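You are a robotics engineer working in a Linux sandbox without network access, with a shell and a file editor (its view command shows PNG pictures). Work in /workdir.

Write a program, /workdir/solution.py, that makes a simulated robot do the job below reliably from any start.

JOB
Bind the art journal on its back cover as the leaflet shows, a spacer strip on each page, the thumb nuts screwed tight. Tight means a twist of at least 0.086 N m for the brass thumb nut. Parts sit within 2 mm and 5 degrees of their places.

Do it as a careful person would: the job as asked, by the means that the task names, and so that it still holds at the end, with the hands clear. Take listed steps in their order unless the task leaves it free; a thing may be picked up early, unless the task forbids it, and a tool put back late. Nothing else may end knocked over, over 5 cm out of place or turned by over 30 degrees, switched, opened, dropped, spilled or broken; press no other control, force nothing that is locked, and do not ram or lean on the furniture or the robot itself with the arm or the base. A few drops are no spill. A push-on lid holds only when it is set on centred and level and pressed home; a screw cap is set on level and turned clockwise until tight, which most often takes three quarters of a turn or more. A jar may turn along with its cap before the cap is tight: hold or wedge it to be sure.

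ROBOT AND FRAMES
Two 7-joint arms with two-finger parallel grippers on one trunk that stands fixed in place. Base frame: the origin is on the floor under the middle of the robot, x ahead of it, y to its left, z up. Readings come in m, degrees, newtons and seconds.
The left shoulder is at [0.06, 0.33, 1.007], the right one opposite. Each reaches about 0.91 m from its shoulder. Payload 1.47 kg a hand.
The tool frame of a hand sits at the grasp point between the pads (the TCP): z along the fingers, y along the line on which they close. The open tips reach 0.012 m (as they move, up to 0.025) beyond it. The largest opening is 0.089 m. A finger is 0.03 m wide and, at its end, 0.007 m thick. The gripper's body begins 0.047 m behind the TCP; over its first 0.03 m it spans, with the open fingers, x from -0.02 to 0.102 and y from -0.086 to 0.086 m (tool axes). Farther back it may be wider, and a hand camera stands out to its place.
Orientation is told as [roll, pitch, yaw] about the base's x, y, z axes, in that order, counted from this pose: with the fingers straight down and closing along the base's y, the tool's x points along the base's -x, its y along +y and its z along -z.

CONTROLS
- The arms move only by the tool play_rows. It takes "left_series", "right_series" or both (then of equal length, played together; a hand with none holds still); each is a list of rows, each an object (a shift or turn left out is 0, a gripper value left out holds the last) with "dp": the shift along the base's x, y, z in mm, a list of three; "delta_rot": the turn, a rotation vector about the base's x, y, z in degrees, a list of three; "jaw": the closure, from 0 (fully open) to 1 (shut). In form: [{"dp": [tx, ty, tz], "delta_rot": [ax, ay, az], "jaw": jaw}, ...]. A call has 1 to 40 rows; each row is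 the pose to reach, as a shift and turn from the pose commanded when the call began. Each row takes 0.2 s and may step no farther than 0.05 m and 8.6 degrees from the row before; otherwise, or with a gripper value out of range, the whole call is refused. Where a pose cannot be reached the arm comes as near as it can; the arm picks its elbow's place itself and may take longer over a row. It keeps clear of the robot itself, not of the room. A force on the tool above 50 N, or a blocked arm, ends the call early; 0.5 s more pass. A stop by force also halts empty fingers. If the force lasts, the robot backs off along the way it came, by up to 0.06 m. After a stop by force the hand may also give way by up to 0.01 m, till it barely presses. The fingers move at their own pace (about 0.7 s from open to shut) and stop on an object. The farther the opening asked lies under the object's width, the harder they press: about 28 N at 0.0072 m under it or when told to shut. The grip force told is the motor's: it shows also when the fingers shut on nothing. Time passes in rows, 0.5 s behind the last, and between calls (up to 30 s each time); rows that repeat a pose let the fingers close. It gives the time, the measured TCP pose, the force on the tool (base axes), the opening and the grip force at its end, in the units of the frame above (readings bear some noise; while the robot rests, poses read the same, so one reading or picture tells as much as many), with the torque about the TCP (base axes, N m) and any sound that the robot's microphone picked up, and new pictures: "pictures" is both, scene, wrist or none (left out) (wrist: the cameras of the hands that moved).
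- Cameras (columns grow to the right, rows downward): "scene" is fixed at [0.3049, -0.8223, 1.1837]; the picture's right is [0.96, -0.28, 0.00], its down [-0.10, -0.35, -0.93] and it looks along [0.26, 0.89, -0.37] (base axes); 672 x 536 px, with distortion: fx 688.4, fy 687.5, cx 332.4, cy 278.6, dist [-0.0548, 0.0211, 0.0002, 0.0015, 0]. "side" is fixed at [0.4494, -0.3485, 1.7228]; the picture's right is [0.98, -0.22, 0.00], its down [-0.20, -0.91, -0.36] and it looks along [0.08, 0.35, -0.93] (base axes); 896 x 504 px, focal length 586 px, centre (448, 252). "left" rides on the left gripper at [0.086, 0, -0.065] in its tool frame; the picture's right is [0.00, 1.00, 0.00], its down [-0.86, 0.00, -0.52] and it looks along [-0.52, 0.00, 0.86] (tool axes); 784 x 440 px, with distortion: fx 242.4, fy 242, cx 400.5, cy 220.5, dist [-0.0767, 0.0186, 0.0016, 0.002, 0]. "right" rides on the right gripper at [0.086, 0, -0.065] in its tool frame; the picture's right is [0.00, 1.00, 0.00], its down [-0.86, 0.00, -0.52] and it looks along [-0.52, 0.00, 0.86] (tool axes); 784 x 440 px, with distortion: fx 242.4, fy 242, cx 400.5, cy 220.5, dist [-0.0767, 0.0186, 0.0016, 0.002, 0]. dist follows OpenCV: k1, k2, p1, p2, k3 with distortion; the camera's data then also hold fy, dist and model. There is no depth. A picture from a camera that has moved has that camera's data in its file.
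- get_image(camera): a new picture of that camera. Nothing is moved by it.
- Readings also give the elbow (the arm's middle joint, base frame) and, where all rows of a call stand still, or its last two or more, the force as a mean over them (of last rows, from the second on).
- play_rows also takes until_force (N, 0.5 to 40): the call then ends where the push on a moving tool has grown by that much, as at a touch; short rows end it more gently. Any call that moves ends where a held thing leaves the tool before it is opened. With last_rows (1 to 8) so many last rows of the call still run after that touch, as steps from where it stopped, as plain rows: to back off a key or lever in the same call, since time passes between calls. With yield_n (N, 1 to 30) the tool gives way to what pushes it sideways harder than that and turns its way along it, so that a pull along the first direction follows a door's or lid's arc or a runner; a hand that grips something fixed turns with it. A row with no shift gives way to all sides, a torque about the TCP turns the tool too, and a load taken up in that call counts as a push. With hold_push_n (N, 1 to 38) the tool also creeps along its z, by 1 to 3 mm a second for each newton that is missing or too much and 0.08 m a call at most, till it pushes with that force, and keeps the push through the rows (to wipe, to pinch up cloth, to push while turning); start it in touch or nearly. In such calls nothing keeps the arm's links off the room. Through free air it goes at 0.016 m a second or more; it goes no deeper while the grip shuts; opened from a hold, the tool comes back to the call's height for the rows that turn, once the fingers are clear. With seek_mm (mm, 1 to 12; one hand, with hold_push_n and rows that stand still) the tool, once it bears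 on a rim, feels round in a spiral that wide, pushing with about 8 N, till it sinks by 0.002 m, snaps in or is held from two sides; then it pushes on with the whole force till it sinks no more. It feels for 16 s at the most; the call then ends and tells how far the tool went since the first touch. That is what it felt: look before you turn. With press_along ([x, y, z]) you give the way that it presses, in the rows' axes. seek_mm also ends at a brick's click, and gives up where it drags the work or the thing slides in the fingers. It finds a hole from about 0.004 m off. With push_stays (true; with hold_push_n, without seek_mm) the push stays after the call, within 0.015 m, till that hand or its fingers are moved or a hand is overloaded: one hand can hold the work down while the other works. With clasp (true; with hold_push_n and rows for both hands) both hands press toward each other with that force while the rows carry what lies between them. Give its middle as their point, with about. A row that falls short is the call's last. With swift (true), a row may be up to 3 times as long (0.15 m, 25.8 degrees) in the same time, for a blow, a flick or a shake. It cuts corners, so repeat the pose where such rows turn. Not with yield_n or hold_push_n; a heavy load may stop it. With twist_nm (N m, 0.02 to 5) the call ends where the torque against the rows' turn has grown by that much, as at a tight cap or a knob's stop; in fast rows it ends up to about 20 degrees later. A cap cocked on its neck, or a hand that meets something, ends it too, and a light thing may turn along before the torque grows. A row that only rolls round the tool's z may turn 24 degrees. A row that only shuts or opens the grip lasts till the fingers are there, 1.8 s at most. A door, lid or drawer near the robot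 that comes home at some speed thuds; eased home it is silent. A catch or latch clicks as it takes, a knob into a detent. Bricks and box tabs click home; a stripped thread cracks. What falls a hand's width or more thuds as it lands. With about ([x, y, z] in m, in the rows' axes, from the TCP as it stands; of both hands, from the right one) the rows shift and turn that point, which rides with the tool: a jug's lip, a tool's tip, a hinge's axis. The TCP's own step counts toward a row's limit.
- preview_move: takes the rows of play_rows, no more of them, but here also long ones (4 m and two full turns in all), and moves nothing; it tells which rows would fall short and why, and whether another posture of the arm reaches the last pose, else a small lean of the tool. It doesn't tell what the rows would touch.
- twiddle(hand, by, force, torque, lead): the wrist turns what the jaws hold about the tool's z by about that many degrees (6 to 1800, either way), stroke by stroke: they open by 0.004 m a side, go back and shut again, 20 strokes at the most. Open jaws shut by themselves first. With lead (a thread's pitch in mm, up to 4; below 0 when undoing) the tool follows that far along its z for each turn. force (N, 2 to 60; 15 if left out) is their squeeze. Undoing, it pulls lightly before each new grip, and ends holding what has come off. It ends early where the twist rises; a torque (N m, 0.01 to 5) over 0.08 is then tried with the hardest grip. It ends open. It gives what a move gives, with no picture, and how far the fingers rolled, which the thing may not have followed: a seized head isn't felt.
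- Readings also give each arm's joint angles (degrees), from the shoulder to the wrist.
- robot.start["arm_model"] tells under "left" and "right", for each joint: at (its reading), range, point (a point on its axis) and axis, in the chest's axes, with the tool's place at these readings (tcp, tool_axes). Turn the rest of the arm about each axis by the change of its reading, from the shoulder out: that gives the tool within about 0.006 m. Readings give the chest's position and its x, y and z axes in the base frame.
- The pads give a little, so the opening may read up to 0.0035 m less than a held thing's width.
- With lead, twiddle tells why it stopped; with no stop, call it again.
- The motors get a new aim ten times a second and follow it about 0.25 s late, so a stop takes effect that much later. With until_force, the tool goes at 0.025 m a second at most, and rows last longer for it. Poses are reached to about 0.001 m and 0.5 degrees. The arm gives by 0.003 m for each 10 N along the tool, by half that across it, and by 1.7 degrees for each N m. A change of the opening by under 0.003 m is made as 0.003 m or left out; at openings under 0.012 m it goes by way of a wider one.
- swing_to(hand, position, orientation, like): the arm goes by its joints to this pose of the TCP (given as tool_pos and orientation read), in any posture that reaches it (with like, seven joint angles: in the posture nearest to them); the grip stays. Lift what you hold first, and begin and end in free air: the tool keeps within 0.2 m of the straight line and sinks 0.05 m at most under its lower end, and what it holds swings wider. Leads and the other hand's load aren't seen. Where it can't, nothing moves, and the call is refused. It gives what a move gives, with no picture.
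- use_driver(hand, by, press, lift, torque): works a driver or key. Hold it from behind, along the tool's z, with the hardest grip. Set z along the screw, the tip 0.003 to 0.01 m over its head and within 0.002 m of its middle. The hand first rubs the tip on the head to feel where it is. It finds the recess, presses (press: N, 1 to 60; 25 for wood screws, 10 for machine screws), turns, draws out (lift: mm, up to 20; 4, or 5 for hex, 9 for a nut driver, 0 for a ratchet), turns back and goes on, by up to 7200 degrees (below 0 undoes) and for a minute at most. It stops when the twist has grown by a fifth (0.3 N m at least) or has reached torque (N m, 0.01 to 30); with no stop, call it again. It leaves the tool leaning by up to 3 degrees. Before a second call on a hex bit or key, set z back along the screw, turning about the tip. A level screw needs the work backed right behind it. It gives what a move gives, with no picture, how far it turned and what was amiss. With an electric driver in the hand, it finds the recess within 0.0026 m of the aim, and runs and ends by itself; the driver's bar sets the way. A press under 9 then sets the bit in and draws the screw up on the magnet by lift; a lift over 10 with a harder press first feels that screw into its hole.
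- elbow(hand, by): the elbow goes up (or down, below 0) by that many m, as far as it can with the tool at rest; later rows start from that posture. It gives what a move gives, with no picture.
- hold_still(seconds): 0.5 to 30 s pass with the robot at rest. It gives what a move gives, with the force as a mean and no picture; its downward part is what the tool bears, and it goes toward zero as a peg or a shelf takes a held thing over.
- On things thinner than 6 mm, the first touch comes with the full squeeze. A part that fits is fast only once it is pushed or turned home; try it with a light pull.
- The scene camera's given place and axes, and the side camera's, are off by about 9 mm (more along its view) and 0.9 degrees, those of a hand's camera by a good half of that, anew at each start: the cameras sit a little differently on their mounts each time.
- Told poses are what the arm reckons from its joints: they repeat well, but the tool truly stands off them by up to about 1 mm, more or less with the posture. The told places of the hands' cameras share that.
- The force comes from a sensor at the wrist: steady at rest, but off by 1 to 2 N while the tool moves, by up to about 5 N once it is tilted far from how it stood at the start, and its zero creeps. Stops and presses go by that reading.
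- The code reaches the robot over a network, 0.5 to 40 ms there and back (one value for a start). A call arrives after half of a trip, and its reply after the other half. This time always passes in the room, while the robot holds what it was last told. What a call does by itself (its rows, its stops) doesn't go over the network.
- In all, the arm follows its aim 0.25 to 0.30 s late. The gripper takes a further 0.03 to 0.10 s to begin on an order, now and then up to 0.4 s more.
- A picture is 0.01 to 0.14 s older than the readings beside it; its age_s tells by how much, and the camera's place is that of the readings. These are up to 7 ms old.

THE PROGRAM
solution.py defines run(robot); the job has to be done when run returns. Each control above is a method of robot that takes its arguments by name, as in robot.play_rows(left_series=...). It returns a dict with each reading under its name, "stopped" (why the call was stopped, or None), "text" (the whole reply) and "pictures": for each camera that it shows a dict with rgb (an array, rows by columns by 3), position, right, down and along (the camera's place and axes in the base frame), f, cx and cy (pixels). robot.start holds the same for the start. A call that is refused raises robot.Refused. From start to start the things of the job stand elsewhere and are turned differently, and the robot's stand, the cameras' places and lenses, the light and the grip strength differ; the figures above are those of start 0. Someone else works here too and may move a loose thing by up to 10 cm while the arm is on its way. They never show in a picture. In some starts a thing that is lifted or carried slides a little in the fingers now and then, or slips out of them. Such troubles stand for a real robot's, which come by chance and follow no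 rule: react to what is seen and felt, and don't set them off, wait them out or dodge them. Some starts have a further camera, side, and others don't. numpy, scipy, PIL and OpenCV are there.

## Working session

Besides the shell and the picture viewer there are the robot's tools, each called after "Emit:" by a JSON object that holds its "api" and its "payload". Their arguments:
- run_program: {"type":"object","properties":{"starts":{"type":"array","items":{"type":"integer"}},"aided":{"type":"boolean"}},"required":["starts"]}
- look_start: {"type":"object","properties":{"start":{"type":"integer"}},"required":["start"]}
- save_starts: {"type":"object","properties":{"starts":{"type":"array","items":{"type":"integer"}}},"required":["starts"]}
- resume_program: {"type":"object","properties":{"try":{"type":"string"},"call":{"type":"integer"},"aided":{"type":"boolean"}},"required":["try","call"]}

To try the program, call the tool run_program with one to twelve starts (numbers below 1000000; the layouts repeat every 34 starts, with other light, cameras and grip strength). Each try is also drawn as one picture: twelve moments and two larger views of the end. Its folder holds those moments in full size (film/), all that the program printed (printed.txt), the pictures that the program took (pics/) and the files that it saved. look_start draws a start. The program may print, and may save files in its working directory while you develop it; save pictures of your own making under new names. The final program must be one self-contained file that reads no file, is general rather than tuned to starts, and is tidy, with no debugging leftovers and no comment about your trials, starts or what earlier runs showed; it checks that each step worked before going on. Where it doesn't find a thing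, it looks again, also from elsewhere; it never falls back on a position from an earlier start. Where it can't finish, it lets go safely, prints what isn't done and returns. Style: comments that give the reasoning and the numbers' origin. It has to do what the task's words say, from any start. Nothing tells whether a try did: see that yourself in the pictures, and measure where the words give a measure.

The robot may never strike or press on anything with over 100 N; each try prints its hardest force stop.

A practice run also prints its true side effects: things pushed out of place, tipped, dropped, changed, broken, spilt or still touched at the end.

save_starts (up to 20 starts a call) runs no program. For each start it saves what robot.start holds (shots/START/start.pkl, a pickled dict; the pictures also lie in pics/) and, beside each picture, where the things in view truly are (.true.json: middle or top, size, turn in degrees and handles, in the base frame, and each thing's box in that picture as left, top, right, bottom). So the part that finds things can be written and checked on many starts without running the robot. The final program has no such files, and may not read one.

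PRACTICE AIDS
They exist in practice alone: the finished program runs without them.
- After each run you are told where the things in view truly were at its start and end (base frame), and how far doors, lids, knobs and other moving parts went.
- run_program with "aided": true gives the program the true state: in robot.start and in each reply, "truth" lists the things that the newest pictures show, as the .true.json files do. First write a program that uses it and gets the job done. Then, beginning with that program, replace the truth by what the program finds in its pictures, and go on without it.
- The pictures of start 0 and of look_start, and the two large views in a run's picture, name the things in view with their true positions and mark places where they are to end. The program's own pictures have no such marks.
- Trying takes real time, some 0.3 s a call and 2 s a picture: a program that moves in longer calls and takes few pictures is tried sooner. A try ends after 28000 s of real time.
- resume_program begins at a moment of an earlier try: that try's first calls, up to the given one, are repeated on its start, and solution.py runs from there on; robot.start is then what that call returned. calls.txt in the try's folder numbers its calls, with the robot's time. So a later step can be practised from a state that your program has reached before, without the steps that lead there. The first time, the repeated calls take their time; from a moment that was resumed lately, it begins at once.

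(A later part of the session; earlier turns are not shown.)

```bash
cd /workdir && cat src/survey.py src/room.py src/plan.py
```

```text
# ---------------------------------------------------------------------------------------------
# Finding the things. `bench` is a level frame under the back cover's middle, x away from the robot.
# ---------------------------------------------------------------------------------------------
def find_bench(views):
    """The bench, to a few cm, from far-off views; None if they do not show it.

    The four pages show in the same place in all views only on the plane in which they lie. The
    back cover is the plate on that plane that is navy all over; the front one bears a label.
    """
    def pages_at(height):   # looked for in all that the arms can reach in front of the robot
        shown, points = plan_view(views, [page.tint for page in PAGES], shift(0.65, 0, height), (0.40, 0.70), 0.006)
        scores = [cv2.blur(s, (11, 11)) for s in shown]
        return sum(s.max() for s in scores), [points.reshape(-1, 3)[s.argmax()] for s in scores]

    height = max(np.arange(0.60, 0.96, 0.02), key=lambda h: pages_at(h)[0])
    height = max(height + np.arange(-0.015, 0.016, 0.005), key=lambda h: pages_at(h)[0])
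    pages, places = pages_at(height)
    middle = shift(np.mean(places, axis=0) - BLUE.thick * Z) @ turn(Z, -90)
    score, pose = search(views, BACK, middle, (0.30, 0.20), swing=45, cell=0.004)[0]
    return pose @ turn(Z, 90) if pages > 0 and score > 0.2 else None


def find_level(spots, bench):
    """The height of the pages' undersides: most of the texture near the bench is the art on them."""
    heights = spots[(abs(apply(invert(bench), spots)) < (0.15, 0.35, 0.06)).all(axis=1), 2]
    alike = abs(heights - heights[:, None]) < 0.003
    return np.median(heights[alike[alike.sum(axis=1).argmax()]]) - BLUE.thick


def find_leaflet(spots, bench):
    """The middle of the leaflet's lower edge (x across it, y up it, z out of it), or None: most
    of the textured spots above and behind the board lie on its plane."""
    local = apply(invert(bench), spots)
    spots = spots[(local[:, 2] > 0.02) & (local[:, 0] > 0) & (np.linalg.norm(local, axis=1) < 0.5)]
    if len(spots) < 30:
        return None
    threes = spots[np.random.default_rng(0).integers(len(spots), size=(300, 3))]
    normals = np.cross(threes[:, 1] - threes[:, 0], threes[:, 2] - threes[:, 0])
    on = abs(spots @ normals.T - (threes[:, 0] * normals).sum(1)) < 0.003 * np.linalg.norm(normals, axis=1)
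    spots = spots[on[:, on.sum(0).argmax()]]
    normal = np.linalg.svd(spots - spots.mean(0), full_matrices=False)[2][2]
    normal *= np.sign(normal[2])
    across = unit(np.cross(Z, normal))
    pose = shift(spots.mean(0))
    pose[:3, :3] = np.transpose([across, np.cross(normal, across), normal])
    # Its margins are blank, so it is taken to stand as nearly behind the book as the print allows.
    printed, half = apply(invert(pose), spots)[:, 0], LEAFLET[0] / 2
    middle = np.clip((invert(pose) @ bench)[0, 3], np.percentile(printed, 99) - half, np.percentile(printed, 1) + half)
    return pose @ shift(middle, (bench[2, 3] - REST - pose[2, 3]) / pose[2, 1], 0)


def covers(kind, pose, point, margin=0.0):
    return (abs(apply(invert(pose), point)[:2]) < (kind.length / 2 + margin, kind.width / 2 + margin)).all()


def find_parts(views, kind, bench, others, drops):
    """All parts of a kind that lie flat, these `drops` under the height of the rests, as (score, pose),
    the best first. `others` are parts known to be there, whose art must not be mistaken for one."""
    least = {STRIP: 0.5, WASHER: 0.5, NUT: 0.55}.get(kind, 0.3)   # between a part's score and the best of the clutter
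    found = [hit for drop in drops
             for hit in search(views, kind, bench @ shift(0, 0, -drop) @ turn(Z, -90), (0.42, 0.25), cell=0.002, count=12)]
    parts = []
    for score, pose in sorted(found, key=lambda hit: -hit[0]):
        taken = [(part.kind, part.pose) for part in others] + [(kind, known) for _, known in parts]
        if score < least or any(covers(*known, pose[:3, 3], 0.004) for known in taken):
            continue
        top = apply(pose, circle(0.005, kind.thick))
        if kind is not NUT or mean_seen([view.share(GOLD, top) for view in views]) > 0.3:
            parts.append((score, pose))
    return parts


class Part:
    def __init__(self, kind, pose):
        self.kind, self.pose = kind, pose
        self.home = pose   # where it lay at first, on its rests
        self.lost = False  # if so, the pose is only where it was last known to be
        self.missed = []   # poses in which a hand failed to get hold of it
# ---------------------------------------------------------------------------------------------
# What the hands must keep clear of.
# ---------------------------------------------------------------------------------------------
def body_of(kind):
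    """The corners of the space that a part takes up, in its own frame."""
    return corners_of(kind.length, kind.width, kind.thick + (ART if kind in (*PAGES, NUT) else 0), kind.round)


def fixtures_of(part):
    """The bodies that stay where a part lay: the rests under it, or the back cover's brackets and posts."""
    if part.kind is BACK:
        posts = [corners_of(HOLE, HOLE, POST_TOP, True) + (x, BACK.spine, 0) for x in POSTS]
        return [apply(part.pose, body) for body in posts + [corners_of(0.136, 0.068, 0.006)]]
    if part.kind is NUT:
        return []
    if part.kind is WASHER:   # a pedestal with a pin through the hole
        return [apply(part.home, corners_of(0.012, 0.012, WASHER.thick, True))]
    apart, length, width = (0.054, 0.010, 0.011) if part.kind is STRIP else (0.0305, 0.008, 0.030)
    return [apply(part.home, corners_of(length, width, 0) + (x, 0, 0)) for x in (-apart, apart)]


class Room:
    """A map of heights round the bench, the leaflet that leans behind it, and the wall behind that."""
    HALF, CELL = np.array([0.40, 0.60]), 0.001

    def __init__(self, views, bench, leaflet):
        self.bench, self.leaflet = bench, leaflet
        self.level = bench[2, 3]
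        # The leaflet's top comes no nearer to the wall than this, so the wall is taken to begin there.
        self.wall = (invert(bench) @ leaflet @ shift(0, LEAFLET[1], 0))[0, 3] + 0.04
        (pale,), _ = plan_view(views, [PALE], bench @ shift(0, 0, -REST), self.HALF, 2 * self.CELL)
        pale = cv2.morphologyEx(cv2.resize(pale, None, fx=2, fy=2), cv2.MORPH_OPEN, np.ones((9, 9), np.uint8))
        self.ground = np.where(pale < 0, self.level - REST - BOARD, self.level - REST).astype(np.float32)
        for outline in cv2.findContours((pale > 0).astype(np.uint8), cv2.RETR_EXTERNAL, cv2.CHAIN_APPROX_SIMPLE)[0]:
            board = cv2.boxPoints(cv2.minAreaRect(outline))   # a board goes on under the parts that hide it
            cv2.fillConvexPoly(self.ground, board.round().astype(np.int32), self.level - REST)

    def cells(self, points):
        cells = np.round((apply(invert(self.bench), points)[:, :2] + self.HALF) / self.CELL)
        return np.clip(cells, 0, 2 * self.HALF / self.CELL).astype(np.int32)

    def heights(self, parts, without, margin):
        """The map with the parts and fixtures on it, all grown sideways by a margin."""
        bodies = [apply(part.pose, body_of(part.kind)) for part in parts if part is not without]
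        heights = self.ground.copy()
        for body in sorted(bodies + [b for part in parts for b in fixtures_of(part)], key=lambda b: b[:, 2].max()):
            cv2.fillConvexPoly(heights, cv2.convexHull(self.cells(body)), float(body[:, 2].max()))
        return cv2.dilate(heights, cv2.getStructuringElement(cv2.MORPH_ELLIPSE, [2 * round(margin / self.CELL) + 1] * 2))

    def headroom(self, heights, points):
        return (points[:, 2] - heights[tuple(self.cells(points).T[::-1])]).min()

    def sideroom(self, points):
        """How far the points stay from the wall and from the leaflet, which has its stand behind it."""
        across, up, out = apply(invert(self.leaflet), points).T
        leaflet = np.max([abs(across) - LEAFLET[0] / 2, up - LEAFLET[1], out], axis=0)
        return min(leaflet.min(), self.wall - apply(invert(self.bench), points)[:, 0].max())

    def cruising(self, pose, points):
        """The pose, raised until these points of the tool pass over the posts with nuts on them."""
        return shift(0, 0, max(0.0, self.level + POST_TOP + 0.017 - apply(pose, points)[:, 2].min())) @ pose

    def way(self, hand, goal, points):
        """Poses at cruising height from over the hand to over the goal, drawn back from the leaflet if need be."""
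        def drawn_back(pose):
            return shift(-self.bench[:3, 0] * max(0.0, (invert(self.bench) @ pose)[0, 3] + 0.05)) @ pose

        def rooms(poses):
            return [min(0.015, self.sideroom(apply(pose, points))) for pose in poses]

        start, end = self.cruising(hand.aim, points), self.cruising(goal, points)
        ways = []
        for stops in ([], [drawn_back(end)], [drawn_back(start)], [drawn_back(start), drawn_back(end)]):
            legs = zip([start] + stops, stops + [end])
            ways.append([self.cruising(pose, points) for a, b in legs for pose in glide(a, b)])
        return max(ways, key=lambda poses: round(min(rooms(poses)), 3))
# ---------------------------------------------------------------------------------------------
# Choosing a grasp. The pads pinch a part across its width. The far parts lie beyond the reach of
# an upright hand, so the hand may roll about the line on which it closes: the pads then stay flat
# on the part's edges, and the wrist comes some 5 mm nearer to the shoulder for each degree.
# ---------------------------------------------------------------------------------------------
APPROACH = 0.014   # the jaws come down this much wider than the part


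class Grip:
    """A way to hold a kind of part: the point `spot` of the pads' lower edge lies under the point
    `offset` of the part's middle line, and the hand is rolled and pitched about it."""

    def __init__(self, kind, roll, spot=0.0, offset=0.0, pitch=0.0):
        self.kind, self.offset = kind, offset
        self.roll = roll
        spot -= 0.0003 * roll   # of a rolled pad, the low end does the holding
        # The pads' lowest corner goes 7.8 mm under the part's top: a slide of 4 mm does not lose it
        # then, and the rests leave that much room. A rolled pad overlaps less, so it gets 1 mm more.
        corner = (0.015 + np.sign(roll) * spot) * abs(np.sin(np.radians(roll)))
        self.below = -0.002 if kind is NUT else 0.0078 - kind.thick + min(0.00004 * abs(roll), 0.001) - corner
        self.pose = (shift(offset, 0, -self.below) @ turn(X, pitch) @ turn(Y, -roll) @ DOWN
                     @ shift(-spot, 0, -tip_length(kind.width)))
        self.opening = kind.width + APPROACH
        self.overlap = kind.thick + self.below - kind.width / 2 * abs(np.sin(np.radians(pitch)))
        # Leaning counts against a grip, the more so with the camera on the low side.
        self.handicap = max(roll, -1.5 * roll) + 1500 * abs(spot) + 500 * abs(offset) + 10 * abs(pitch)


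@cache
def grips(kind, pitches):
    if kind.round:
        return [Grip(kind, roll, spot) for roll in range(-24, 37, 4) for spot in np.arange(-0.009, 0.013, 0.003)
                if abs(spot - 0.0003 * roll) < 0.0101]
    offsets = [offset for offset in np.linspace(-0.03, 0.03, 7) if abs(offset) < 0.26 * kind.length]
    return [Grip(kind, roll, 0.0, offset, pitch) for roll in range(-12, 45, 4) for offset in offsets for pitch in pitches]


def is_aslant(part):
    """Whether a part tilts too much to go over the posts as it is."""
    return tilt(part.pose) > (12 if part.kind.round else 3)


def as_gripped(part):
    """The shape and pose that a part has for the pads. Of a sheet that lies aslant they meet the outermost
    edges, as of a narrower one at the height of its lower edge; a washer they take by its level diameter."""
    kind, pose = part.kind, part.pose
    if not is_aslant(part):
        return kind, level(pose)
    along = unit(pose[:3, 2] * (1, 1, 0)) if kind.round else pose[:3, 0]
    across = unit(np.cross(Z, along))
    frame = shift(apply(pose, kind.thick / 2 * Z))
    frame[:3, :3] = np.transpose([along, across, np.cross(along, across)])
    if kind.round:
        return kind._replace(round=False), frame @ shift(0, 0, -kind.thick / 2)
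    _, side, low = apply(invert(frame) @ pose, corners_of(kind.length, kind.width, kind.thick)).min(axis=0)
    return kind._replace(width=round(-2 * side, 3)), frame @ shift(0, 0, low)


def strain(hand, pose, room, opening):
    """How awkward it is to work at this pose from above, in degrees of lean; infinite if it cannot be done."""
    points = hand_points(opening)
    spare = hand.spare_reach(room.cruising(pose, points))
    gap = room.sideroom(apply(pose, points)) if spare > 0.003 else 0.0
    if gap < 0.004:
        return np.inf
    twisted = abs(bearing_and_lean(pose)[0] + 90 * hand.side)   # the wrist is at ease with the camera facing inward
    return 6 * ramp(spare, 0.015, 0.003) + 30 * ramp(gap, 0.014, 0.004) + 0.03 * twisted


Grasp = namedtuple("Grasp", "hand grip facing seat")


def settle(room, heights, part, grip, facing):
    """The hand's pose for the grip, raised as far as the things around need it, and by how much."""
    pose = as_gripped(part)[1] @ turn(Z, facing) @ grip.pose
    points = np.vstack([hand_points(grip.opening), hand_points(grip.kind.width)])
    raised = max(0.0, 0.001 - room.headroom(heights, apply(pose, points)))
    return shift(0, 0, raised) @ pose, raised


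def choose_grasp(hands, room, parts, part, seat, near, pitches=(0,)):
    """The least awkward way to take the part and bring it to its seat, or None. `near` is the hand that is at work."""
    kind, lying = as_gripped(part)
    facings = range(-180, 180, 15 if kind.round else 180)
    options = []
    for hand, grip in product(hands, grips(kind, pitches)):
        takes, sets = ({facing: strain(hand, pose @ turn(Z, facing) @ grip.pose, room, grip.opening) for facing in facings}
                       for pose in (lying, seat))
        if kind is NUT:   # it has to be turned at once, clockwise
            sets = {facing: max(sets[wrap(facing - by)] for by in range(0, 61, 15)) for facing in facings}
        for facing in facings:
            seated = facing if kind.spine else min(sets, key=sets.get)
            cost = grip.handicap + takes[facing] + sets[seated] + (0 if hand is near else 6)
            if np.isfinite(cost):
                options.append((cost, Grasp(hand, grip, facing, seat @ turn(Z, seated - facing))))
    maps = [room.heights(parts, part, margin) for margin in (0.002, 0.005)]
    best, chosen = np.inf, None
    for cost, grasp in sorted(options, key=lambda option: option[0]):
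        if cost > best:
            break
        (pose, needed), (_, wished) = (settle(room, heights, part, grasp.grip, grasp.facing) for heights in maps)
        cost += 8000 * needed + 2000 * min(wished - needed, 0.006)
        cost += 40 * sum(distance(pose, miss) < 0.012 and pose[:3, 1] @ miss[:3, 1] > 0.85 for miss in part.missed)
        # The map takes a page to be as high as its collage all over, so the pads may still get hold where it says no.
        overlap = grasp.grip.overlap - needed
        cost += 0 if overlap > 0.0007 else 100 if overlap > -ART else np.inf
        if cost < best:
            best, chosen = cost, grasp
    return chosen


def is_seated(kind, pose, seat):
    """Whether a part seen at this pose is on its post or posts: the book has 2 mm of play, and a sheet
    that hangs on the shoulders is 5 mm too high at least. Washers and nuts get their height later."""
    off = invert(seat) @ pose
    if kind.round:
        return np.linalg.norm(off[:2, 3]) < 0.004 and abs(off[2, 3]) < 0.007 and tilt(off) < 20
    return np.linalg.norm(off[:2, 3]) < 0.0045 and abs(off[2, 3]) < 0.003 and tilt(off) < 4 and abs(off[0, 1]) < 0.06


def choose_stance(hand, room, pose):
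    """The grip and facing that bring the fingertips down round a post most easily."""
    def cost(stance):
        there = pose @ turn(Z, stance[1]) @ stance[0].pose
        return stance[0].handicap + strain(hand, there, room, NUT.width + 0.012) + 0.05 * abs(bearing_and_lean(there)[0] - hand.bearing)

    return min(product([Grip(NUT, roll) for roll in range(-24, 25, 4)], range(-180, 180, 15)), key=cost)


def choose_stroke(hand, room, nut):
    """The grip, the facing and the sweep (degrees) of the longest stroke that can turn a nut on its post."""
    facings = np.arange(-180, 181, 10)
    best = (-np.inf,)
    for roll in range(-24, 25, 4):
        grip = Grip(NUT, roll)
        free = [np.isfinite(strain(hand, nut @ turn(Z, facing) @ grip.pose, room, NUT.width + 0.010)) for facing in facings]
        sweep = 0
        for facing, here, before in zip(facings[1:], free[1:], free):
            sweep = sweep + 10 if here and before else 0
            best = max(best, (min(sweep, 200) - 3 * abs(roll), grip, facing, min(sweep, 200)), key=lambda option: option[0])
    return best[1:]


def stroke(axis, grip, degrees, step=8, press=0.0006):
    """The poses of a hand that turns a nut clockwise. It follows the thread, and `press` m more: 2 N to make it bite."""
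    return [axis @ shift(0, 0, -press - PITCH * by / 360) @ turn(Z, -by) @ grip
            for by in np.linspace(0, degrees, int(np.ceil(degrees / step)) + 1)[1:]]
```

```bash
cd /workdir && cat src/job.py
```

```text
# ---------------------------------------------------------------------------------------------
# The job.
# ---------------------------------------------------------------------------------------------
# Places from which the left hand looks over its half of the bench (the right one mirrors them):
# TCP from the bench's middle, bearing, lean. The wide spread of bearings settles the camera's mount.
LOOKOUTS = (((-0.07, 0.16, 0.17), -120, (0, -12)), ((-0.04, 0.20, 0.115), -135, (0, 0)),
            ((-0.06, 0.15, 0.115), -90, (0, 0)), ((-0.06, 0.23, 0.115), -60, (-18, 0)),
            ((-0.06, 0.20, 0.115), 0, (0, -18)), ((-0.06, 0.20, 0.115), 90, (0, 0)))
ASIDES = ((0, 0, 0), (-0.01, 0.09, 0.01), (-0.03, -0.08, 0.03))   # their shifts for a second and a third round
TIGHT = 0.18   # N m: twice what is asked, since the wrist's sensor wavers by some 0.03 while it turns


class Setback(Exception):
    """Something did not come off; looking again may mend it."""


class Job:
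    def __init__(self, robot):
        self.robot = robot
        self.hands = [Hand(robot, "right"), Hand(robot, "left")]
        self.hand = None      # the hand that is over the bench
        self.hold = None      # the pose, in its tool frame, of what it holds
        self.room = None
        self.loose, self.stack = [], []

    # ----- Finding the things -----

    def first_look(self):
        pictures = self.robot.start["pictures"]
        views = [View(pictures[name]) for name in ("scene", "side") if name in pictures]
        views += [hand.view(pictures[hand.name]) for hand in self.hands]
        for hand in self.hands:
            hand.unfold()
        for bearing in (-90, -20, None):
            bench = find_bench(views)
            if bench is not None or bearing is None:
                return bench
            for hand in self.hands:
                hand.move(hand_pose(hand.shoulder + (0.42, -0.12 * hand.side, 0.03), bearing * hand.side))
                views.append(hand.look())
                hand.move(hand.parking)

    def look_round(self, hand, middle, aside):
        self.call(hand)
        views = []
        for place, bearing, (roll, pitch) in LOOKOUTS:
            place = middle + np.multiply(np.add(place, aside), (1, hand.side, 1))
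            hand.move(hand_pose(place, bearing * hand.side, (roll * hand.side, pitch, 0)), WIDEST)
            views.append(hand.look())
        return views

    def survey(self):
        bench = self.first_look()
        if bench is None:
            raise Setback("the kit was not found")
        views, spots = {hand: [] for hand in self.hands}, {}
        for aside in ASIDES:
            for hand in self.hands:
                views[hand] += self.look_round(hand, bench[:3, 3], aside)
                if hand not in spots and (calibrated := calibrate(views[hand])):
                    hand.mount, spots[hand] = calibrated
                    for view in views[hand]:
                        view.remount(hand.mount)
            if len(spots) == 2 and self.take_stock(sum(views.values(), []), np.vstack(list(spots.values())), bench):
                return
        raise Setback("not all of the kit was found")

    def take_stock(self, views, spots, bench):
        plane = shift(*bench[:2, 3], find_level(spots, bench)) @ turn(Z, -90)
        score, pose = search(views, BACK, plane, (0.1, 0.1), swing=45, cell=0.002)[0]
        pose = level(fit_outline(views, BACK, pose, (0.003, 0.003, 0.0005, 0.1, 0.1, 2)).pose)
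        back, bench = Part(BACK, spine_side(views, BACK, pose)), pose @ turn(Z, 90)
        leaflet = find_leaflet(spots, bench)
        self.stack, self.loose = [back], []
        for kind in dict.fromkeys(STEPS):
            drops = (REST, REST + BOARD) if kind is NUT else (0.0,)
            found = find_parts(views, kind, bench, self.stack + self.loose, drops)[:STEPS.count(kind)]
            self.loose += [Part(kind, spine_side(views, kind, self.refined(views, kind, pose))) for _, pose in found]
        if score < 0.3 or leaflet is None or len(self.loose) < len(STEPS):
            return False
        self.room = Room(views, bench, leaflet)
        return True

    @staticmethod
    def refined(views, kind, pose):
        showing = [view for view in views if view.share(kind.tint, apply(pose, circle(kind.width / 3, kind.thick))) > 0.2]
        near = sorted(showing or views, key=lambda view: np.linalg.norm(view.origin - pose[:3, 3]))[:4]
        fit = fit_outline(near, kind, pose, (0.004, 0.004, 0.004, 0.1, 0.1, 2))
        return level(fit.pose) if is_sure(fit) else pose

    def others(self, part):
        return [other for other in self.stack + self.loose if other is not part]

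    def look_about(self, point):
        """Views of a place from three sides, from as nearly above it as an arm can get."""
        across = apply(invert(self.room.bench), point)[1]
        self.call(self.hand if self.hand and across * self.hand.side > -0.06 else self.hands[int(across > 0)])
        hand, views = self.hand, []
        easy = apply(self.room.bench, np.array([-0.12, 0.15 * hand.side, 0.09]))
        for bearing in (-90, 0, 90) if hand.bearing < 0 else (90, 0, -90):
            poses = [hand_pose(place, bearing) for place in np.linspace((*point[:2], easy[2]), easy, 30)]
            self.travel(next((pose for pose in poses if np.isfinite(strain(hand, pose, self.room, WIDEST))), poses[-1]), WIDEST)
            views.append(hand.look())
        return views

    def find(self, part):
        """Look for a lost part where it was last known to be, and then all over the bench."""
        kind, bench = part.kind, self.room.bench
        twins = [other for other in self.others(part) if other.kind is kind and (kind.round or other in self.loose)]
        for aside in (None, *ASIDES):
            places = [part.pose]
            if aside is not None:
                views = sum((self.look_round(hand, bench[:3, 3], aside) for hand in self.hands), [])
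                places = [pose for _, pose in find_parts(views, kind, bench, twins, (0.0, REST, REST + BOARD))[:2]]
            for place in places:
                views = self.look_about(place[:3, 3])
                for view in views:
                    view.hide([apply(twin.pose, body_of(kind)) for twin in twins])
                pose = see_astray(views, kind, shift(*place[:2, 3], self.room.level))
                if pose is not None:
                    part.pose, part.lost = spine_side(views, kind, pose), False
                    return
        raise Setback(f"the {kind.name} cannot be found")

    def locate(self, part, views):
        """Measure a loose part in close views, before it is taken."""
        pose = see_near(views, part.kind, part.pose)
        if pose is None:
            part.lost = True
            raise Setback(f"the {part.kind.name} is not where it was")
        before, part.pose = part.pose, spine_side(views, part.kind, pose)
        if distance(before, part.pose) > 0.008 or before[:3, 0] @ part.pose[:3, 0] < 0:
            raise Setback(f"the {part.kind.name} lies otherwise than it did")

    def move_book(self, moved):
        for part in self.stack:
            part.pose = moved @ part.pose

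    def see_book(self):
        """Measure the book by its top sheets, with the hand that is to work on it: it has play in
        its brackets, and each arm has its own small errors. Tells whether they lie as they should."""
        view = self.hand.look()
        sheets = [part for part in self.stack if not part.kind.round]
        # A strip is too narrow to tell its own height, so the page under it comes first.
        sheets = sheets[-2:] if sheets[-1].kind is STRIP else sheets[-1:]
        moved, places, sure = np.eye(4), [], False
        for sheet, slack in zip(sheets, (0.002, 0.001)):
            fit = see_stacked(view, sheet.kind, moved @ sheet.pose, slack)
            sure = is_sure(fit) and is_seated(sheet.kind, fit.pose, sheet.pose)
            if sure:
                moved = level(fit.pose) @ invert(sheet.pose)
                places.append(moved @ self.stack[0].pose)
        if sure:
            self.move_book(level(np.mean(places, axis=0)) @ invert(self.stack[0].pose))
        return sure

    def find_book(self):
        """Measure the book from three sides, where one view does not do. Failing that too, it is
        taken to lie where it last did: the posts are felt for in any case."""
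        sheet = [part for part in self.stack if part.kind.spine][-1]
        pose = see_astray(self.look_about(sheet.pose[:3, 3]), sheet.kind, shift(*sheet.pose[:2, 3], self.room.level))
        if pose is not None and tilt(pose) < 3 and abs(pose[2, 3] - sheet.pose[2, 3]) < 0.003:
            self.move_book(level(pose) @ turn(Z, 180 * (pose[:3, 0] @ sheet.pose[:3, 0] < 0)) @ invert(sheet.pose))

    def seat(self, kind, post):
        """Where the next part is to lie."""
        height = sum(part.kind.thick for part in self.stack if not part.kind.round) + (WASHER.thick if kind is NUT else 0)
        return self.stack[0].pose @ shift(post, BACK.spine - kind.spine, height)

    def free_places(self, part):
        """Where a part can be laid down, the nearest to the robot first: on empty rests or, if it is round, between them."""
        kinds = (STRIP,) if part.kind is STRIP else (*PAGES, FRONT)
        homes = [other.home for other in self.stack + self.loose if other.kind in kinds]
        free = [home for home in homes if not any(covers(kinds[-1], home, other.pose[:3, 3], 0.012) for other in self.others(part))]
        return [home @ shift(0, 0, -REST * part.kind.round) @ turn(Z, half)
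                for home in sorted(free, key=lambda home: home[0, 3]) for half in (0, 180)]

    # ----- Moving about -----

    def call(self, hand):
        """One hand works at a time; the other waits out of its way."""
        if self.hand is not hand:
            self.park()
        self.hand = hand

    def park(self):
        if self.hand:
            if self.room:
                self.travel(self.hand.parking, WIDEST)
            self.hand.move(self.hand.parking, WIDEST)
            self.hand = None

    def travel(self, goal, opening=None, load=None):
        """Go up to cruising height and over to above the goal. `load` is the kind of part that is held."""
        hand = self.hand
        points = np.vstack([hand_points(hand.opening), hand_points(opening or hand.opening)]
                           + ([apply(self.hold, body_of(load))] if load else []))
        up = self.room.cruising(hand.aim, points)
        stopped = hand.move(up, step=0.015) if distance(up, hand.aim) > 0.002 else None
        stopped = stopped or hand.play(self.room.way(hand, goal, points), opening)
        if stopped:
            raise Setback(f"the {hand.name} arm was stopped: {stopped}")

    # ----- Taking and laying down -----

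    def pick(self, part, grasp):
        """Look at the part from above and from close by, and take it."""
        hand, grip, width = grasp.hand, grasp.grip, grasp.grip.kind.width
        heights = self.room.heights(self.stack + self.loose, part, 0.002)
        self.travel(settle(self.room, heights, part, grip, grasp.facing)[0], grip.opening)
        views = [hand.look()]
        self.locate(part, views)
        pose, _ = settle(self.room, heights, part, grip, grasp.facing)
        above = np.ptp(apply(part.pose, body_of(part.kind))[:, 2]) + 0.014
        hand.move(shift(0, 0, above) @ pose, step=0.02)
        self.locate(part, views + [hand.look()])
        pose, raised = settle(self.room, heights, part, grip, grasp.facing)
        overlap = grip.overlap - raised
        shallow = overlap < 0.0035
        part.missed.append(pose)
        if hand.move(shift(0, 0, 0.005 * shallow) @ pose, step=0.003, until_force=5):
            raise Setback(f"the fingers met something beside the {part.kind.name}")
        if shallow:
            # On a bare top the pads get hold only with their very tips, so the top is felt for, close
            # by the part and to 3 mm under it. If there is none, they grip level with its underside.
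            hand.set_jaws(width + 0.005)
            felt = hand.sink(shift(0, 0, overlap - part.kind.thick - 0.003) @ pose) > 0.001
            hand.rise(tip_length(width) - tip_length(width + 0.005) + 0.0002 if felt else 0.003)
        hand.set_jaws(0.0)
        if not hand.holds(grip.kind):
            hand.set_jaws(grip.opening)
            part.lost = True
            raise Setback(f"the {part.kind.name} was not gripped")
        part.missed.pop()
        # The pads draw the part onto their middle line; along them it stays where it was seen.
        along, _, up = (invert(hand.measured @ invert(grip.pose)) @ as_gripped(part)[1])[:3, 3]
        self.hold = invert(grip.pose) @ shift(along, 0, up)

    def carry(self, part, goal):
        """Bring the held part to above the hand's goal."""
        try:
            self.travel(goal, load=part.kind)
        finally:
            part.pose, part.lost = self.hand.measured @ self.hold, True

    def lay_down(self, part):
        """Lay the held part on the free place that is easiest to get at."""
        hand, opening = self.hand, part.kind.width + APPROACH
        places = [place @ turn(Z, by) for place in self.free_places(part) for by in range(0, 180, 15 if part.kind.round else 180)]
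        place = min(places, key=lambda place: strain(hand, place @ invert(self.hold), self.room, opening) + 200 * place[0, 3])
        pose = place @ invert(self.hold)
        self.carry(part, pose)
        hand.move(shift(0, 0, 0.015) @ pose, step=0.015)
        hand.sink(shift(0, 0, -REST) @ pose)
        part.pose, part.lost = place, hand.read("gripper_width") < part.kind.width / 2
        self.let_go(opening)

    def let_go(self, opening):
        self.hold = None
        self.hand.set_jaws(opening)

    def relay(self, part):
        """Move a part that lies aslant, or too far off for a true grip, to where it can be taken well.
        The hand need not hold it true for that, so it may also pitch: this adds 4 mm of reach a degree."""
        for place in self.free_places(part):
            grasp = choose_grasp(self.hands, self.room, self.stack + self.loose, part, place, self.hand, (0, -4, 4, -7, 7))
            if grasp:
                self.call(grasp.hand)
                self.pick(part, grasp)
                return self.lay_down(part)
        part.lost = True
        raise Setback(f"the {part.kind.name} cannot be reached")

    # ----- The steps -----

    def bring(self, part, post):
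        """Take a part and set it on its post or posts."""
        def plan():
            return not is_aslant(part) and choose_grasp(self.hands, self.room, self.stack + self.loose, part, seat, self.hand)

        seat = self.seat(part.kind, post)
        grasp = plan()
        if not grasp:
            self.relay(part)
            grasp = not part.lost and plan()
        if not grasp:
            raise Setback(f"the {part.kind.name} cannot be brought to the book")
        self.call(grasp.hand)
        if not covers(BACK, self.stack[0].pose, part.pose[:3, 3], 0.01):   # else it hides the book
            self.travel(grasp.seat @ turn(Z, grasp.facing) @ grasp.grip.pose, WIDEST)
            if not self.see_book():
                self.find_book()
                self.call(grasp.hand)
            grasp = grasp._replace(seat=self.seat(part.kind, post) @ invert(seat) @ grasp.seat)
        self.pick(part, grasp)
        (self.set_on if part.kind is NUT else self.thread)(part, grasp)

    def offer(self, part, grasp):
        """Hold the part over the posts and see how it lies in the fingers. Returns the hand's pose with it seated."""
        hand, seat = self.hand, grasp.seat @ turn(Z, grasp.facing)
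        self.carry(part, seat @ invert(self.hold))
        view = hand.look()
        if not hand.holds(part.kind):
            raise Setback(f"the {part.kind.name} slipped from the fingers")
        self.hold = invert(hand.measured) @ see_held(view, grasp.grip, hand.measured @ self.hold).pose
        return seat @ invert(self.hold)

    def thread(self, part, grasp):
        """Lower a sheet or a washer over the posts and let go of it on the stack."""
        hand, kind = self.hand, part.kind
        tips, shoulders = self.stack[0].pose[2, 3] - grasp.seat[2, 3] + np.array([POST_TOP, SHOULDER])
        for _ in range(3):
            seated = self.offer(part, grasp)
            # The fingertips reach below the part and land first; it slides the rest of the way by its own weight.
            landed = grasp.seat[2, 3] - apply(seated, hand_points(kind.width))[:, 2].min()
            past_tips = (tips + max(shoulders, landed)) / 2
            past_shoulders = past_tips if kind.round else max(shoulders - 0.002, landed * (kind is STRIP) + 0.0015)
            hand.move(shift(0, 0, tips + 0.003) @ seated, step=0.01)
            # A hole has 1.4 mm of play on a post's tip and 0.5 mm at its shoulder; the aim is good to about 1 mm.
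            height = hand.ease_down(seated, hand.sink(seated), past_tips, 0.0024, 2)
            if height < past_tips:
                height = hand.ease_down(seated, height, past_shoulders, 0.0014, 4)
            if not hand.holds(kind):
                raise Setback(f"the {kind.name} slipped from the fingers")
            if height < past_shoulders:
                part.pose, part.lost = grasp.seat, False
                return self.let_go(kind.width + 0.012)
        raise Setback(f"the {kind.name} did not go over the posts")

    def press_home(self, washer):
        """A washer is let go above the post's shoulder and may hang on it, 2.3 mm too high. Feel its
        top against the cover with the fingertips astride the post, and rub it down if it does."""
        hand = self.hand
        grip, facing = choose_stance(hand, self.room, washer.pose)
        astride = washer.pose @ turn(Z, facing) @ Grip(NUT, grip.roll, -0.013 * np.sign(grip.roll) + 0.0003 * grip.roll).pose
        beside = shift(0, 0, -0.008) @ astride
        self.travel(astride, WASHER.width + 0.012)
        hand.move(shift(0, 0, 0.004) @ astride, step=0.01)
        cover = hand.sink(beside)
        hand.rise(0.009)
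        hand.set_jaws(0.010)
        height = hand.ease_down(beside, hand.sink(beside), cover + WASHER.thick + 0.001, 0.0014, 5) - cover
        if not WASHER.thick / 2 < height < WASHER.thick + 0.001:
            washer.lost = True
            raise Setback("the washer does not lie on the cover")

    def set_on(self, nut, grasp):
        """Set a nut on its post and start it on its thread."""
        hand = self.hand
        tips = self.stack[0].pose[2, 3] + POST_TOP - grasp.seat[2, 3]
        for _ in range(3):
            seated = self.offer(nut, grasp)
            sunk = shift(0, 0, tips - NUT_SINKS - 0.003) @ seated
            # The hole is out of sight, so it is felt: the nut sinks lower there than with its rim on the tip.
            on_rim = shift(0.0055 * seated[:3, 1]) @ sunk
            hand.move(shift(0, 0, NUT_SINKS + 0.006) @ on_rim, step=0.01)
            rim = hand.sink(on_rim)
            hand.rise(0.003)
            hand.move(shift(0, 0, rim + 0.003) @ sunk)
            height = hand.ease_down(sunk, hand.sink(sunk), rim - NUT_SINKS / 2, 0.0024, 3)
            if not hand.holds(NUT):
                raise Setback("the nut slipped from the fingers")
            if height < rim - NUT_SINKS / 2:
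                axis = level(hand.measured @ self.hold)
                hand.play(stroke(axis, invert(axis) @ hand.aim, 60, press=0.001))
                nut.pose, nut.lost = shift(*axis[:2, 3], grasp.seat[2, 3]), False
                return self.let_go(NUT.width + 0.010)
        raise Setback("the nut did not go onto its post")

    def tighten(self, nut):
        """Turn a nut down in strokes. It is tight when the twist stops a stroke, and then a slow turn twice over."""
        hand = self.hand
        grip, start, sweep = choose_stroke(hand, self.room, nut.pose)
        axis = shift(0, 0, 0.002) @ nut.pose   # halfway down its thread
        first = axis @ turn(Z, start) @ grip.pose
        self.travel(first, NUT.width + 0.010)
        nut.lost = True
        if hand.move(first, step=0.004, until_force=5):
            raise Setback("the fingers met something beside the nut")

        def turned():
            return max(bearing_and_lean(first)[0] - hand.bearing, 0.0)

        stops = 0
        for _ in range(0, 9 * 360, sweep):   # the thread has six turns
            hand.set_jaws(0.0)
            if not hand.holds(NUT):
                raise Setback("the nut is not on its post")
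            while stops < 3 and turned() < sweep - 16:
                grip = invert(axis) @ hand.aim
                poses = stroke(axis, grip, 16, step=2, press=0) if stops else stroke(axis, grip, sweep - turned())
                stops = stops + 1 if hand.play(poses, twist_nm=TIGHT) else 0
            hand.set_jaws(NUT.width + 0.010)
            if stops == 3:
                nut.lost = False
                return
            hand.play(stroke(axis, invert(axis) @ first, turned(), press=0)[-2::-1] + [first])
        raise Setback("the nut does not get tight")

    def add(self, kind, post):
        """Put a part of this kind on the stack: the one that is nearest to the hand at work."""
        part = min((part for part in self.loose if part.kind is kind),
                   key=lambda part: np.linalg.norm(part.pose[:3, 3] - (self.hand or self.hands[0]).shoulder))
        for _ in range(6):
            try:
                self.place(part, post)
                self.loose.remove(part)
                self.stack.append(part)
                return
            except (Setback, self.robot.Refused) as setback:
                print(f"Setback: {setback}")
                self.empty_hand(part)
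        raise Setback(f"the {kind.name} could not be put on")

    def place(self, part, post):
        kind = part.kind
        if part.lost:
            self.find(part)
        if is_seated(kind, part.pose, self.seat(kind, post)):
            part.pose = shift(*part.pose[:2, 3], self.seat(kind, post)[2, 3]) if kind.round else self.seat(kind, post)
        else:
            self.bring(part, post)
            if not kind.round:
                self.travel(self.hand.aim, WIDEST)
                self.stack.append(part)
                part.lost = not self.see_book()
                self.stack.pop()
        if part.lost:
            raise Setback(f"the {kind.name} does not show flat on the book")
        if kind.round:
            (self.tighten if kind is NUT else self.press_home)(part)

    def empty_hand(self, part):
        """After a setback: lay down what is still held, and open the jaws."""
        hand = self.hand
        if self.hold is not None and hand.read("gripper_width") > part.kind.width / 2:
            try:
                self.lay_down(part)
            except Setback as setback:
                print(f"Setback: {setback}")
        if hand and hand.opening == 0:
            self.let_go(part.kind.width + 0.010)


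def run(robot):
    job, done = Job(robot), 0
    try:
        job.survey()
        for kind in STEPS:
            job.add(kind, POSTS[done % 2] if kind.round else 0.0)
            done += 1
        print("The journal is bound.")
    except (Setback, robot.Refused) as trouble:
        print(f"Not done, since {trouble}. Still to be put on: {', '.join(kind.name for kind in STEPS[done:])}.")
    try:
        job.park()
    except (Setback, robot.Refused) as trouble:
        print(f"The hand is not back in its place, since {trouble}.")
```

```bash
cd /workdir && cat tools/devtail.py tools/x3.py tools/rv.py tools/pics.py tools/lg.sh tools/replay.py; for s in 6 17; do echo == $s; grep -n "X3" runs/014_start$s/log.txt runs/014_start$s/printed.txt | head -40; done
```

```text
# ===== DEV TAIL (not in the final program) =====
import pickle as _pk, time as _tm, traceback as _tb, sys as _sys
_LOG = open('log.txt', 'w', buffering=1) if not globals().get('_REPLAY') else _sys.stdout
_REC = []; _TRUTH = [None]; _NPIC = [0]
def _f(v, k=1000, d=1): return '(' + ' '.join('%.*f' % (d, x * k) for x in np.ravel(v)) + ')'
def _log(*a): print(*a, file=_LOG)
def _pz(p): return _f(p[:3, 3]) + ' yaw %.1f tip %s' % (azimuth(p[:3, 0]), _f(np.degrees(np.arcsin(p[2, :2])), 1))
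def _tr(kind, pose):
    key = {'washer': 'cream washer', 'thumb nut': 'brass thumb nut'}.get(kind.name, kind.name)
    T = [t for t in _TRUTH[0] or [] if t['name'] == key]
    if not T: return ''
    t = min(T, key=lambda t: np.linalg.norm(np.array(t['centre']) - pose[:3, 3]))
    return ' TRUE %s z %s yaw %s tilt %s' % (_f(t['centre'][:2], d=0), _f(t['foot_top_z'], d=0), t['yaw'], t['tilt'])
class _Rec:
    def __init__(s, robot): s._r = robot; s.start = robot.start; s.Refused = robot.Refused; s.keep('start', {}, robot.start)
    def keep(s, name, kw, r):
        q = dict(r); q['pictures'] = {n: {k: v for k, v in p.items() if k != 'rgb'} for n, p in (r.get('pictures') or {}).items()}
        _REC.append((name, kw, q))
        if r.get('truth') is not None: _TRUTH[0] = r['truth']
    def __getattr__(s, name):
        def call(**kw):
            r = getattr(s._r, name)(**kw); s.keep(name, kw, r)
            if name == 'get_image': _NPIC[0] += 1; _log('  #%d pic %d %s' % (len(_REC) - 1, _NPIC[0], kw['camera']))
            elif name != 'hold_still':
                h = kw.get('hand') or ('left' if 'left_series' in kw else 'right'); rows = kw.get(h + '_series', [])
                extra = [l for l in r['text'].split('\n') if not l.startswith(('left', 'right', 'time', 'chest', 'stopped'))]
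                _log('  #%d t%.0f %s n%d %s %s F%s Tz%.2f w%.1f %s %s' % (len(_REC) - 1, r['time'], h[0], len(rows), ' '.join('%s=%s' % (k[:5], v) for k, v in kw.items() if not k.endswith('series')), _f(r[h + '_tool_pos']), _f(r[h + '_wrist_force'], 1), r[h + '_wrist_torque'][2], r[h + '_gripper_width'] * 1000, ('STOP ' + r['stopped'][:75]) if r['stopped'] else '', extra or ''))
            return r
        return call
def _wrap(name, show, owner=None):
    old = getattr(owner, name) if owner else globals()[name]
    def new(*a, **k):
        r = old(*a, **k); show(r, *a, **k); return r
    setattr(owner, name, new) if owner else globals().__setitem__(name, new)
_wrap('fit_outline', lambda r, v, kind, *a, **k: _log('    fit', kind.name, len(v), _pz(r.pose), 'sup', _f(r.support, 1, 2), 'b%.2f' % r.bias, _tr(kind, r.pose)))
_wrap('choose_grasp', lambda r, hands, room, parts, part, *a, **k: _log('== %s %s' % (part.kind.name, _pz(part.pose)), r and '%s roll %.0f pitch %.0f off %.0f h%.0f facing %s' % (r.hand.name, np.degrees(np.arcsin(r.grip.pose[2, 0])), np.degrees(np.arcsin(r.grip.pose[2, 1])), r.grip.offset * 1000, r.grip.handicap, r.facing), 'cpu %.0f wall %.0f' % (_tm.process_time(), _tm.time() - _T0)))
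_wrap('choose_stroke', lambda r, *a, **k: _log('    stroke', r[0].handicap, r[1:]))
_wrap('calibrate', lambda r, *a, **k: _log('    mount', r and (_f(r[0]), len(r[1]))))
_wrap('find_bench', lambda r, *a, **k: _log('    bench', None if r is None else _pz(r)))
_wrap('offer', lambda r, job, part, grasp: _log('    held vs grip', _pz(grasp.grip.pose @ job.hold), 'seat', _pz(grasp.seat)), Job)
_wrap('see_book', lambda r, job: _log('    book', r, _pz(job.stack[0].pose), _tr(BACK, job.stack[0].pose)), Job)
_wrap('see_astray', lambda r, v, kind, *a: _log('    ASTRAY', kind.name, None if r is None else _pz(r) + _tr(kind, r)))
_wrap('lean_to_fit', lambda r, *a: _log('      lean %.2f' % r[0], _pz(r[1])))
_wrap('rub', lambda r, h, t, rad: _log('    RUB %.1f' % (rad * 1000)), Hand)
_wrap('add', lambda r, job, kind, post: _log('DONE', kind.name, len(job.stack) - 1), Job)
_wrap('lay_down', lambda r, job, part: _log('    LAID', _pz(part.pose), part.lost), Job)
_wrap('sink', lambda r, *a: _log('    left %.1f' % (r * 1000)), Hand)
_oi = Setback.__init__
def _ni(s, *a): _oi(s, *a); _log('!! SETBACK', *a)
Setback.__init__ = _ni
_run = run; _T0 = _tm.time()
def run(robot):
    try: _run(_Rec(robot))
    except Exception: _log(_tb.format_exc()); print(_tb.format_exc()[-600:])
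    finally:
        _log('END cpu %.0f wall %.0f' % (_tm.process_time(), _tm.time() - _T0))
        if not globals().get('_REPLAY'): _pk.dump(_REC, open('rec.pkl', 'wb'))
# after the job: measure the last nut's torque curve, then over-tighten
_run1=_run
_JOB=[]
_wrap('survey',lambda r,job:_JOB.append(job),Job)
def _run(robot):
    _run1(robot)
    job=_JOB[0]
    if len(job.stack)<14 or int(robot.start['pictures']['scene']['f']*10)%3: return
    _log('X3');nut=job.stack[-1];hand=job.hands[0 if job.room.bench[1,3]<0 else 1];job.call(hand)
    grip,start,sweep=choose_stroke(hand,job.room,nut.pose);axis=shift(0,0,.002)@nut.pose;first=axis@turn(Z,start)@grip.pose
    job.travel(first,.028);hand.move(first,step=.004,until_force=5);hand.set_jaws(0)
    g=invert(axis)@first
    for a in (1,2,3,4,6,8,12,16,24,32,40):
        hand.play([axis@turn(Z,-a)@g]*2);_log('X3',a,'%.1f'%(bearing_and_lean(first)[0]-bearing_and_lean(hand.measured)[0]),hand.read('wrist_torque'))
    hand.play([axis@turn(Z,-a)@g for a in range(44,sweep,6)]);_log('X3 end',hand.read('wrist_torque'),hand.reading['text'][-200:])
    hand.set_jaws(.028);job.park()
exec(open('/workdir/tools/lib.py').read());sys.path.insert(0,'/workdir/tools')
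from replay import load_run,pixels
import re
def runviews(run):
    R=load_run(run);d=glob.glob(f'/workdir/runs/{run}')[0];out=[];st=None
    for n,kw,r in R[1:]:
        if n=='get_image': out.append((kw['camera'],st,r))
        else: st=r
    M={}
    ms=re.findall(r"mount \('\((.*?)\)'",open(d+'/log.txt').read())
    for h,m in zip(('right','left'),ms): M[h]=np.array([float(x) for x in m.split()])/1000
    def get(i):
        cam,st,r=out[i-1];v=mkview(pixels(r)['pictures'][cam],M[cam],st,cam);v.truth=r.get('truth');return v
    return get
def f(v,k=1000,d=1): return '('+' '.join('%.*f'%(d,x*k) for x in np.ravel(v))+')'
def pz(p): return f(p[:3,3])+' yaw %.1f tip %s'%(azimuth(p[:3,0]),f(np.degrees(np.arcsin(p[2,:2])),1))
"""pics.py RUN:N RUN:N ... [-c x0,y0,x1,y1] [-s scale] [-k cols]  -> view/m.png ; N = 'pic N' of the log"""
import sys,glob,os,cv2,numpy as np
a=sys.argv[1:];o={'-c':'200,40,600,380','-s':'1.2','-k':'2'};items=[]
while a:
    x=a.pop(0)
    if x in o: o[x]=a.pop(0)
    else: items.append(x)
x0,y0,x1,y1=map(int,o['-c'].split(','));ims=[]
for it in items:
    r,ns=it.split(':');d=glob.glob(f'/workdir/runs/{r.replace("s","_start")}')[0]
    F=[f for f in sorted(glob.glob(d+'/pics/*.png'),key=lambda f:int(os.path.basename(f).split('_')[0])) if not os.path.basename(f).startswith('000_')]
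    for n in ns.split(','):
        im=cv2.imread(F[int(n)-1])[y0:y1,x0:x1];im=(255*(im/255.)**.75).astype(np.uint8)
        im=cv2.resize(im,None,fx=float(o['-s']),fy=float(o['-s']),interpolation=cv2.INTER_CUBIC);cv2.putText(im,f'{r}:{n}',(3,12),0,.45,(255,255,255));ims.append(im)
k=int(o['-k']);ims+=[ims[0]*0]*(-len(ims)%k)
cv2.imwrite('/workdir/view/m.png',np.vstack([np.hstack(ims[i:i+k]) for i in range(0,len(ims),k)]))
#!/bin/bash
# lg.sh RUN PATTERN [n-th match] [lines]
f=$(ls -d /workdir/runs/${1/s/_start})/log.txt; n=$(grep -n -- "$2" $f | sed -n "${3:-1}p" | cut -d: -f1)
tail -n +$((n-${5:-0})) $f | head -${4:-40} | sed 's/stopped in row//; s/ (\(right\|left\) hand)//; s/: the force on the tool changed by as much as.*/ force/; s/ tip (-\?0.[0-4] -\?0.[0-4])//g; s/ cpu.*//; s/  */ /g' | cut -c1-${W:-160}
"""usage: replay.py RUNDIR [own]  : run src (or the run's own solution) against the recorded replies"""
import pickle,glob,sys,os,cv2
def load_run(d):
    d=d if os.path.exists(d) else sorted(glob.glob(f'/workdir/runs/{d}*'))[0]
    R=pickle.load(open(d+'/rec.pkl','rb'));files=sorted(glob.glob(d+'/pics/*.png'),key=lambda f:int(os.path.basename(f).split('_')[0]));later=[f for f in files if not os.path.basename(f).startswith('000_')]
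    for i,(n,kw,r) in enumerate(R):
        for cam,p in r['pictures'].items(): p['file']=f'{d}/pics/000_{cam}.png' if i==0 else later.pop(0)
    return R
def pixels(r):
    for p in r['pictures'].values(): p['rgb']=cv2.imread(p['file'])[:,:,::-1].copy()
    return r
class Done(BaseException): pass
class Fake:
    class Refused(Exception): pass
    def __init__(s,R): s.R=R;s.i=0;s.start=pixels(R[0][2])
    def __getattr__(s,name):
        def call(**kw):
            s.i+=1
            if s.i>=len(s.R) or s.R[s.i][0]!=name: raise Done(f'diverged at {s.i}: {name}')
            return pixels(s.R[s.i][2])
        return call
if __name__=='__main__':
    R=load_run(sys.argv[1]);_REPLAY=True
    exec(open('/workdir/tools/lib.py').read());exec(open('/workdir/tools/devtail.py').read())
    try: run(Fake(R))
    except Done as e: print(e)
== 6
runs/014_start6/log.txt:689:X3
runs/014_start6/log.txt:695:X3 1 0.6 [ 0.04 -0.08  0.09]
runs/014_start6/log.txt:697:X3 2 2.0 [ 0.05 -0.08  0.1 ]
runs/014_start6/log.txt:699:X3 3 2.9 [ 0.07 -0.06  0.12]
runs/014_start6/log.txt:701:X3 4 3.8 [ 0.02 -0.07  0.1 ]
runs/014_start6/log.txt:703:X3 6 5.9 [ 0.03 -0.07  0.08]
runs/014_start6/log.txt:705:X3 8 7.8 [ 0.05 -0.04  0.06]
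runs/014_start6/log.txt:707:X3 12 12.0 [ 0.03 -0.03  0.04]
runs/014_start6/log.txt:709:X3 16 16.1 [ 0.05 -0.06  0.09]
runs/014_start6/log.txt:711:X3 24 23.6 [ 0.07 -0.04  0.11]
runs/014_start6/log.txt:713:X3 32 31.8 [ 0.07 -0.05  0.11]
runs/014_start6/log.txt:715:X3 40 40.1 [ 0.03 -0.06  0.06]
runs/014_start6/log.txt:717:X3 end [ 0.04 -0.04  0.03] lbow: [0.2661, -0.1568, 1.1328]
== 17
```

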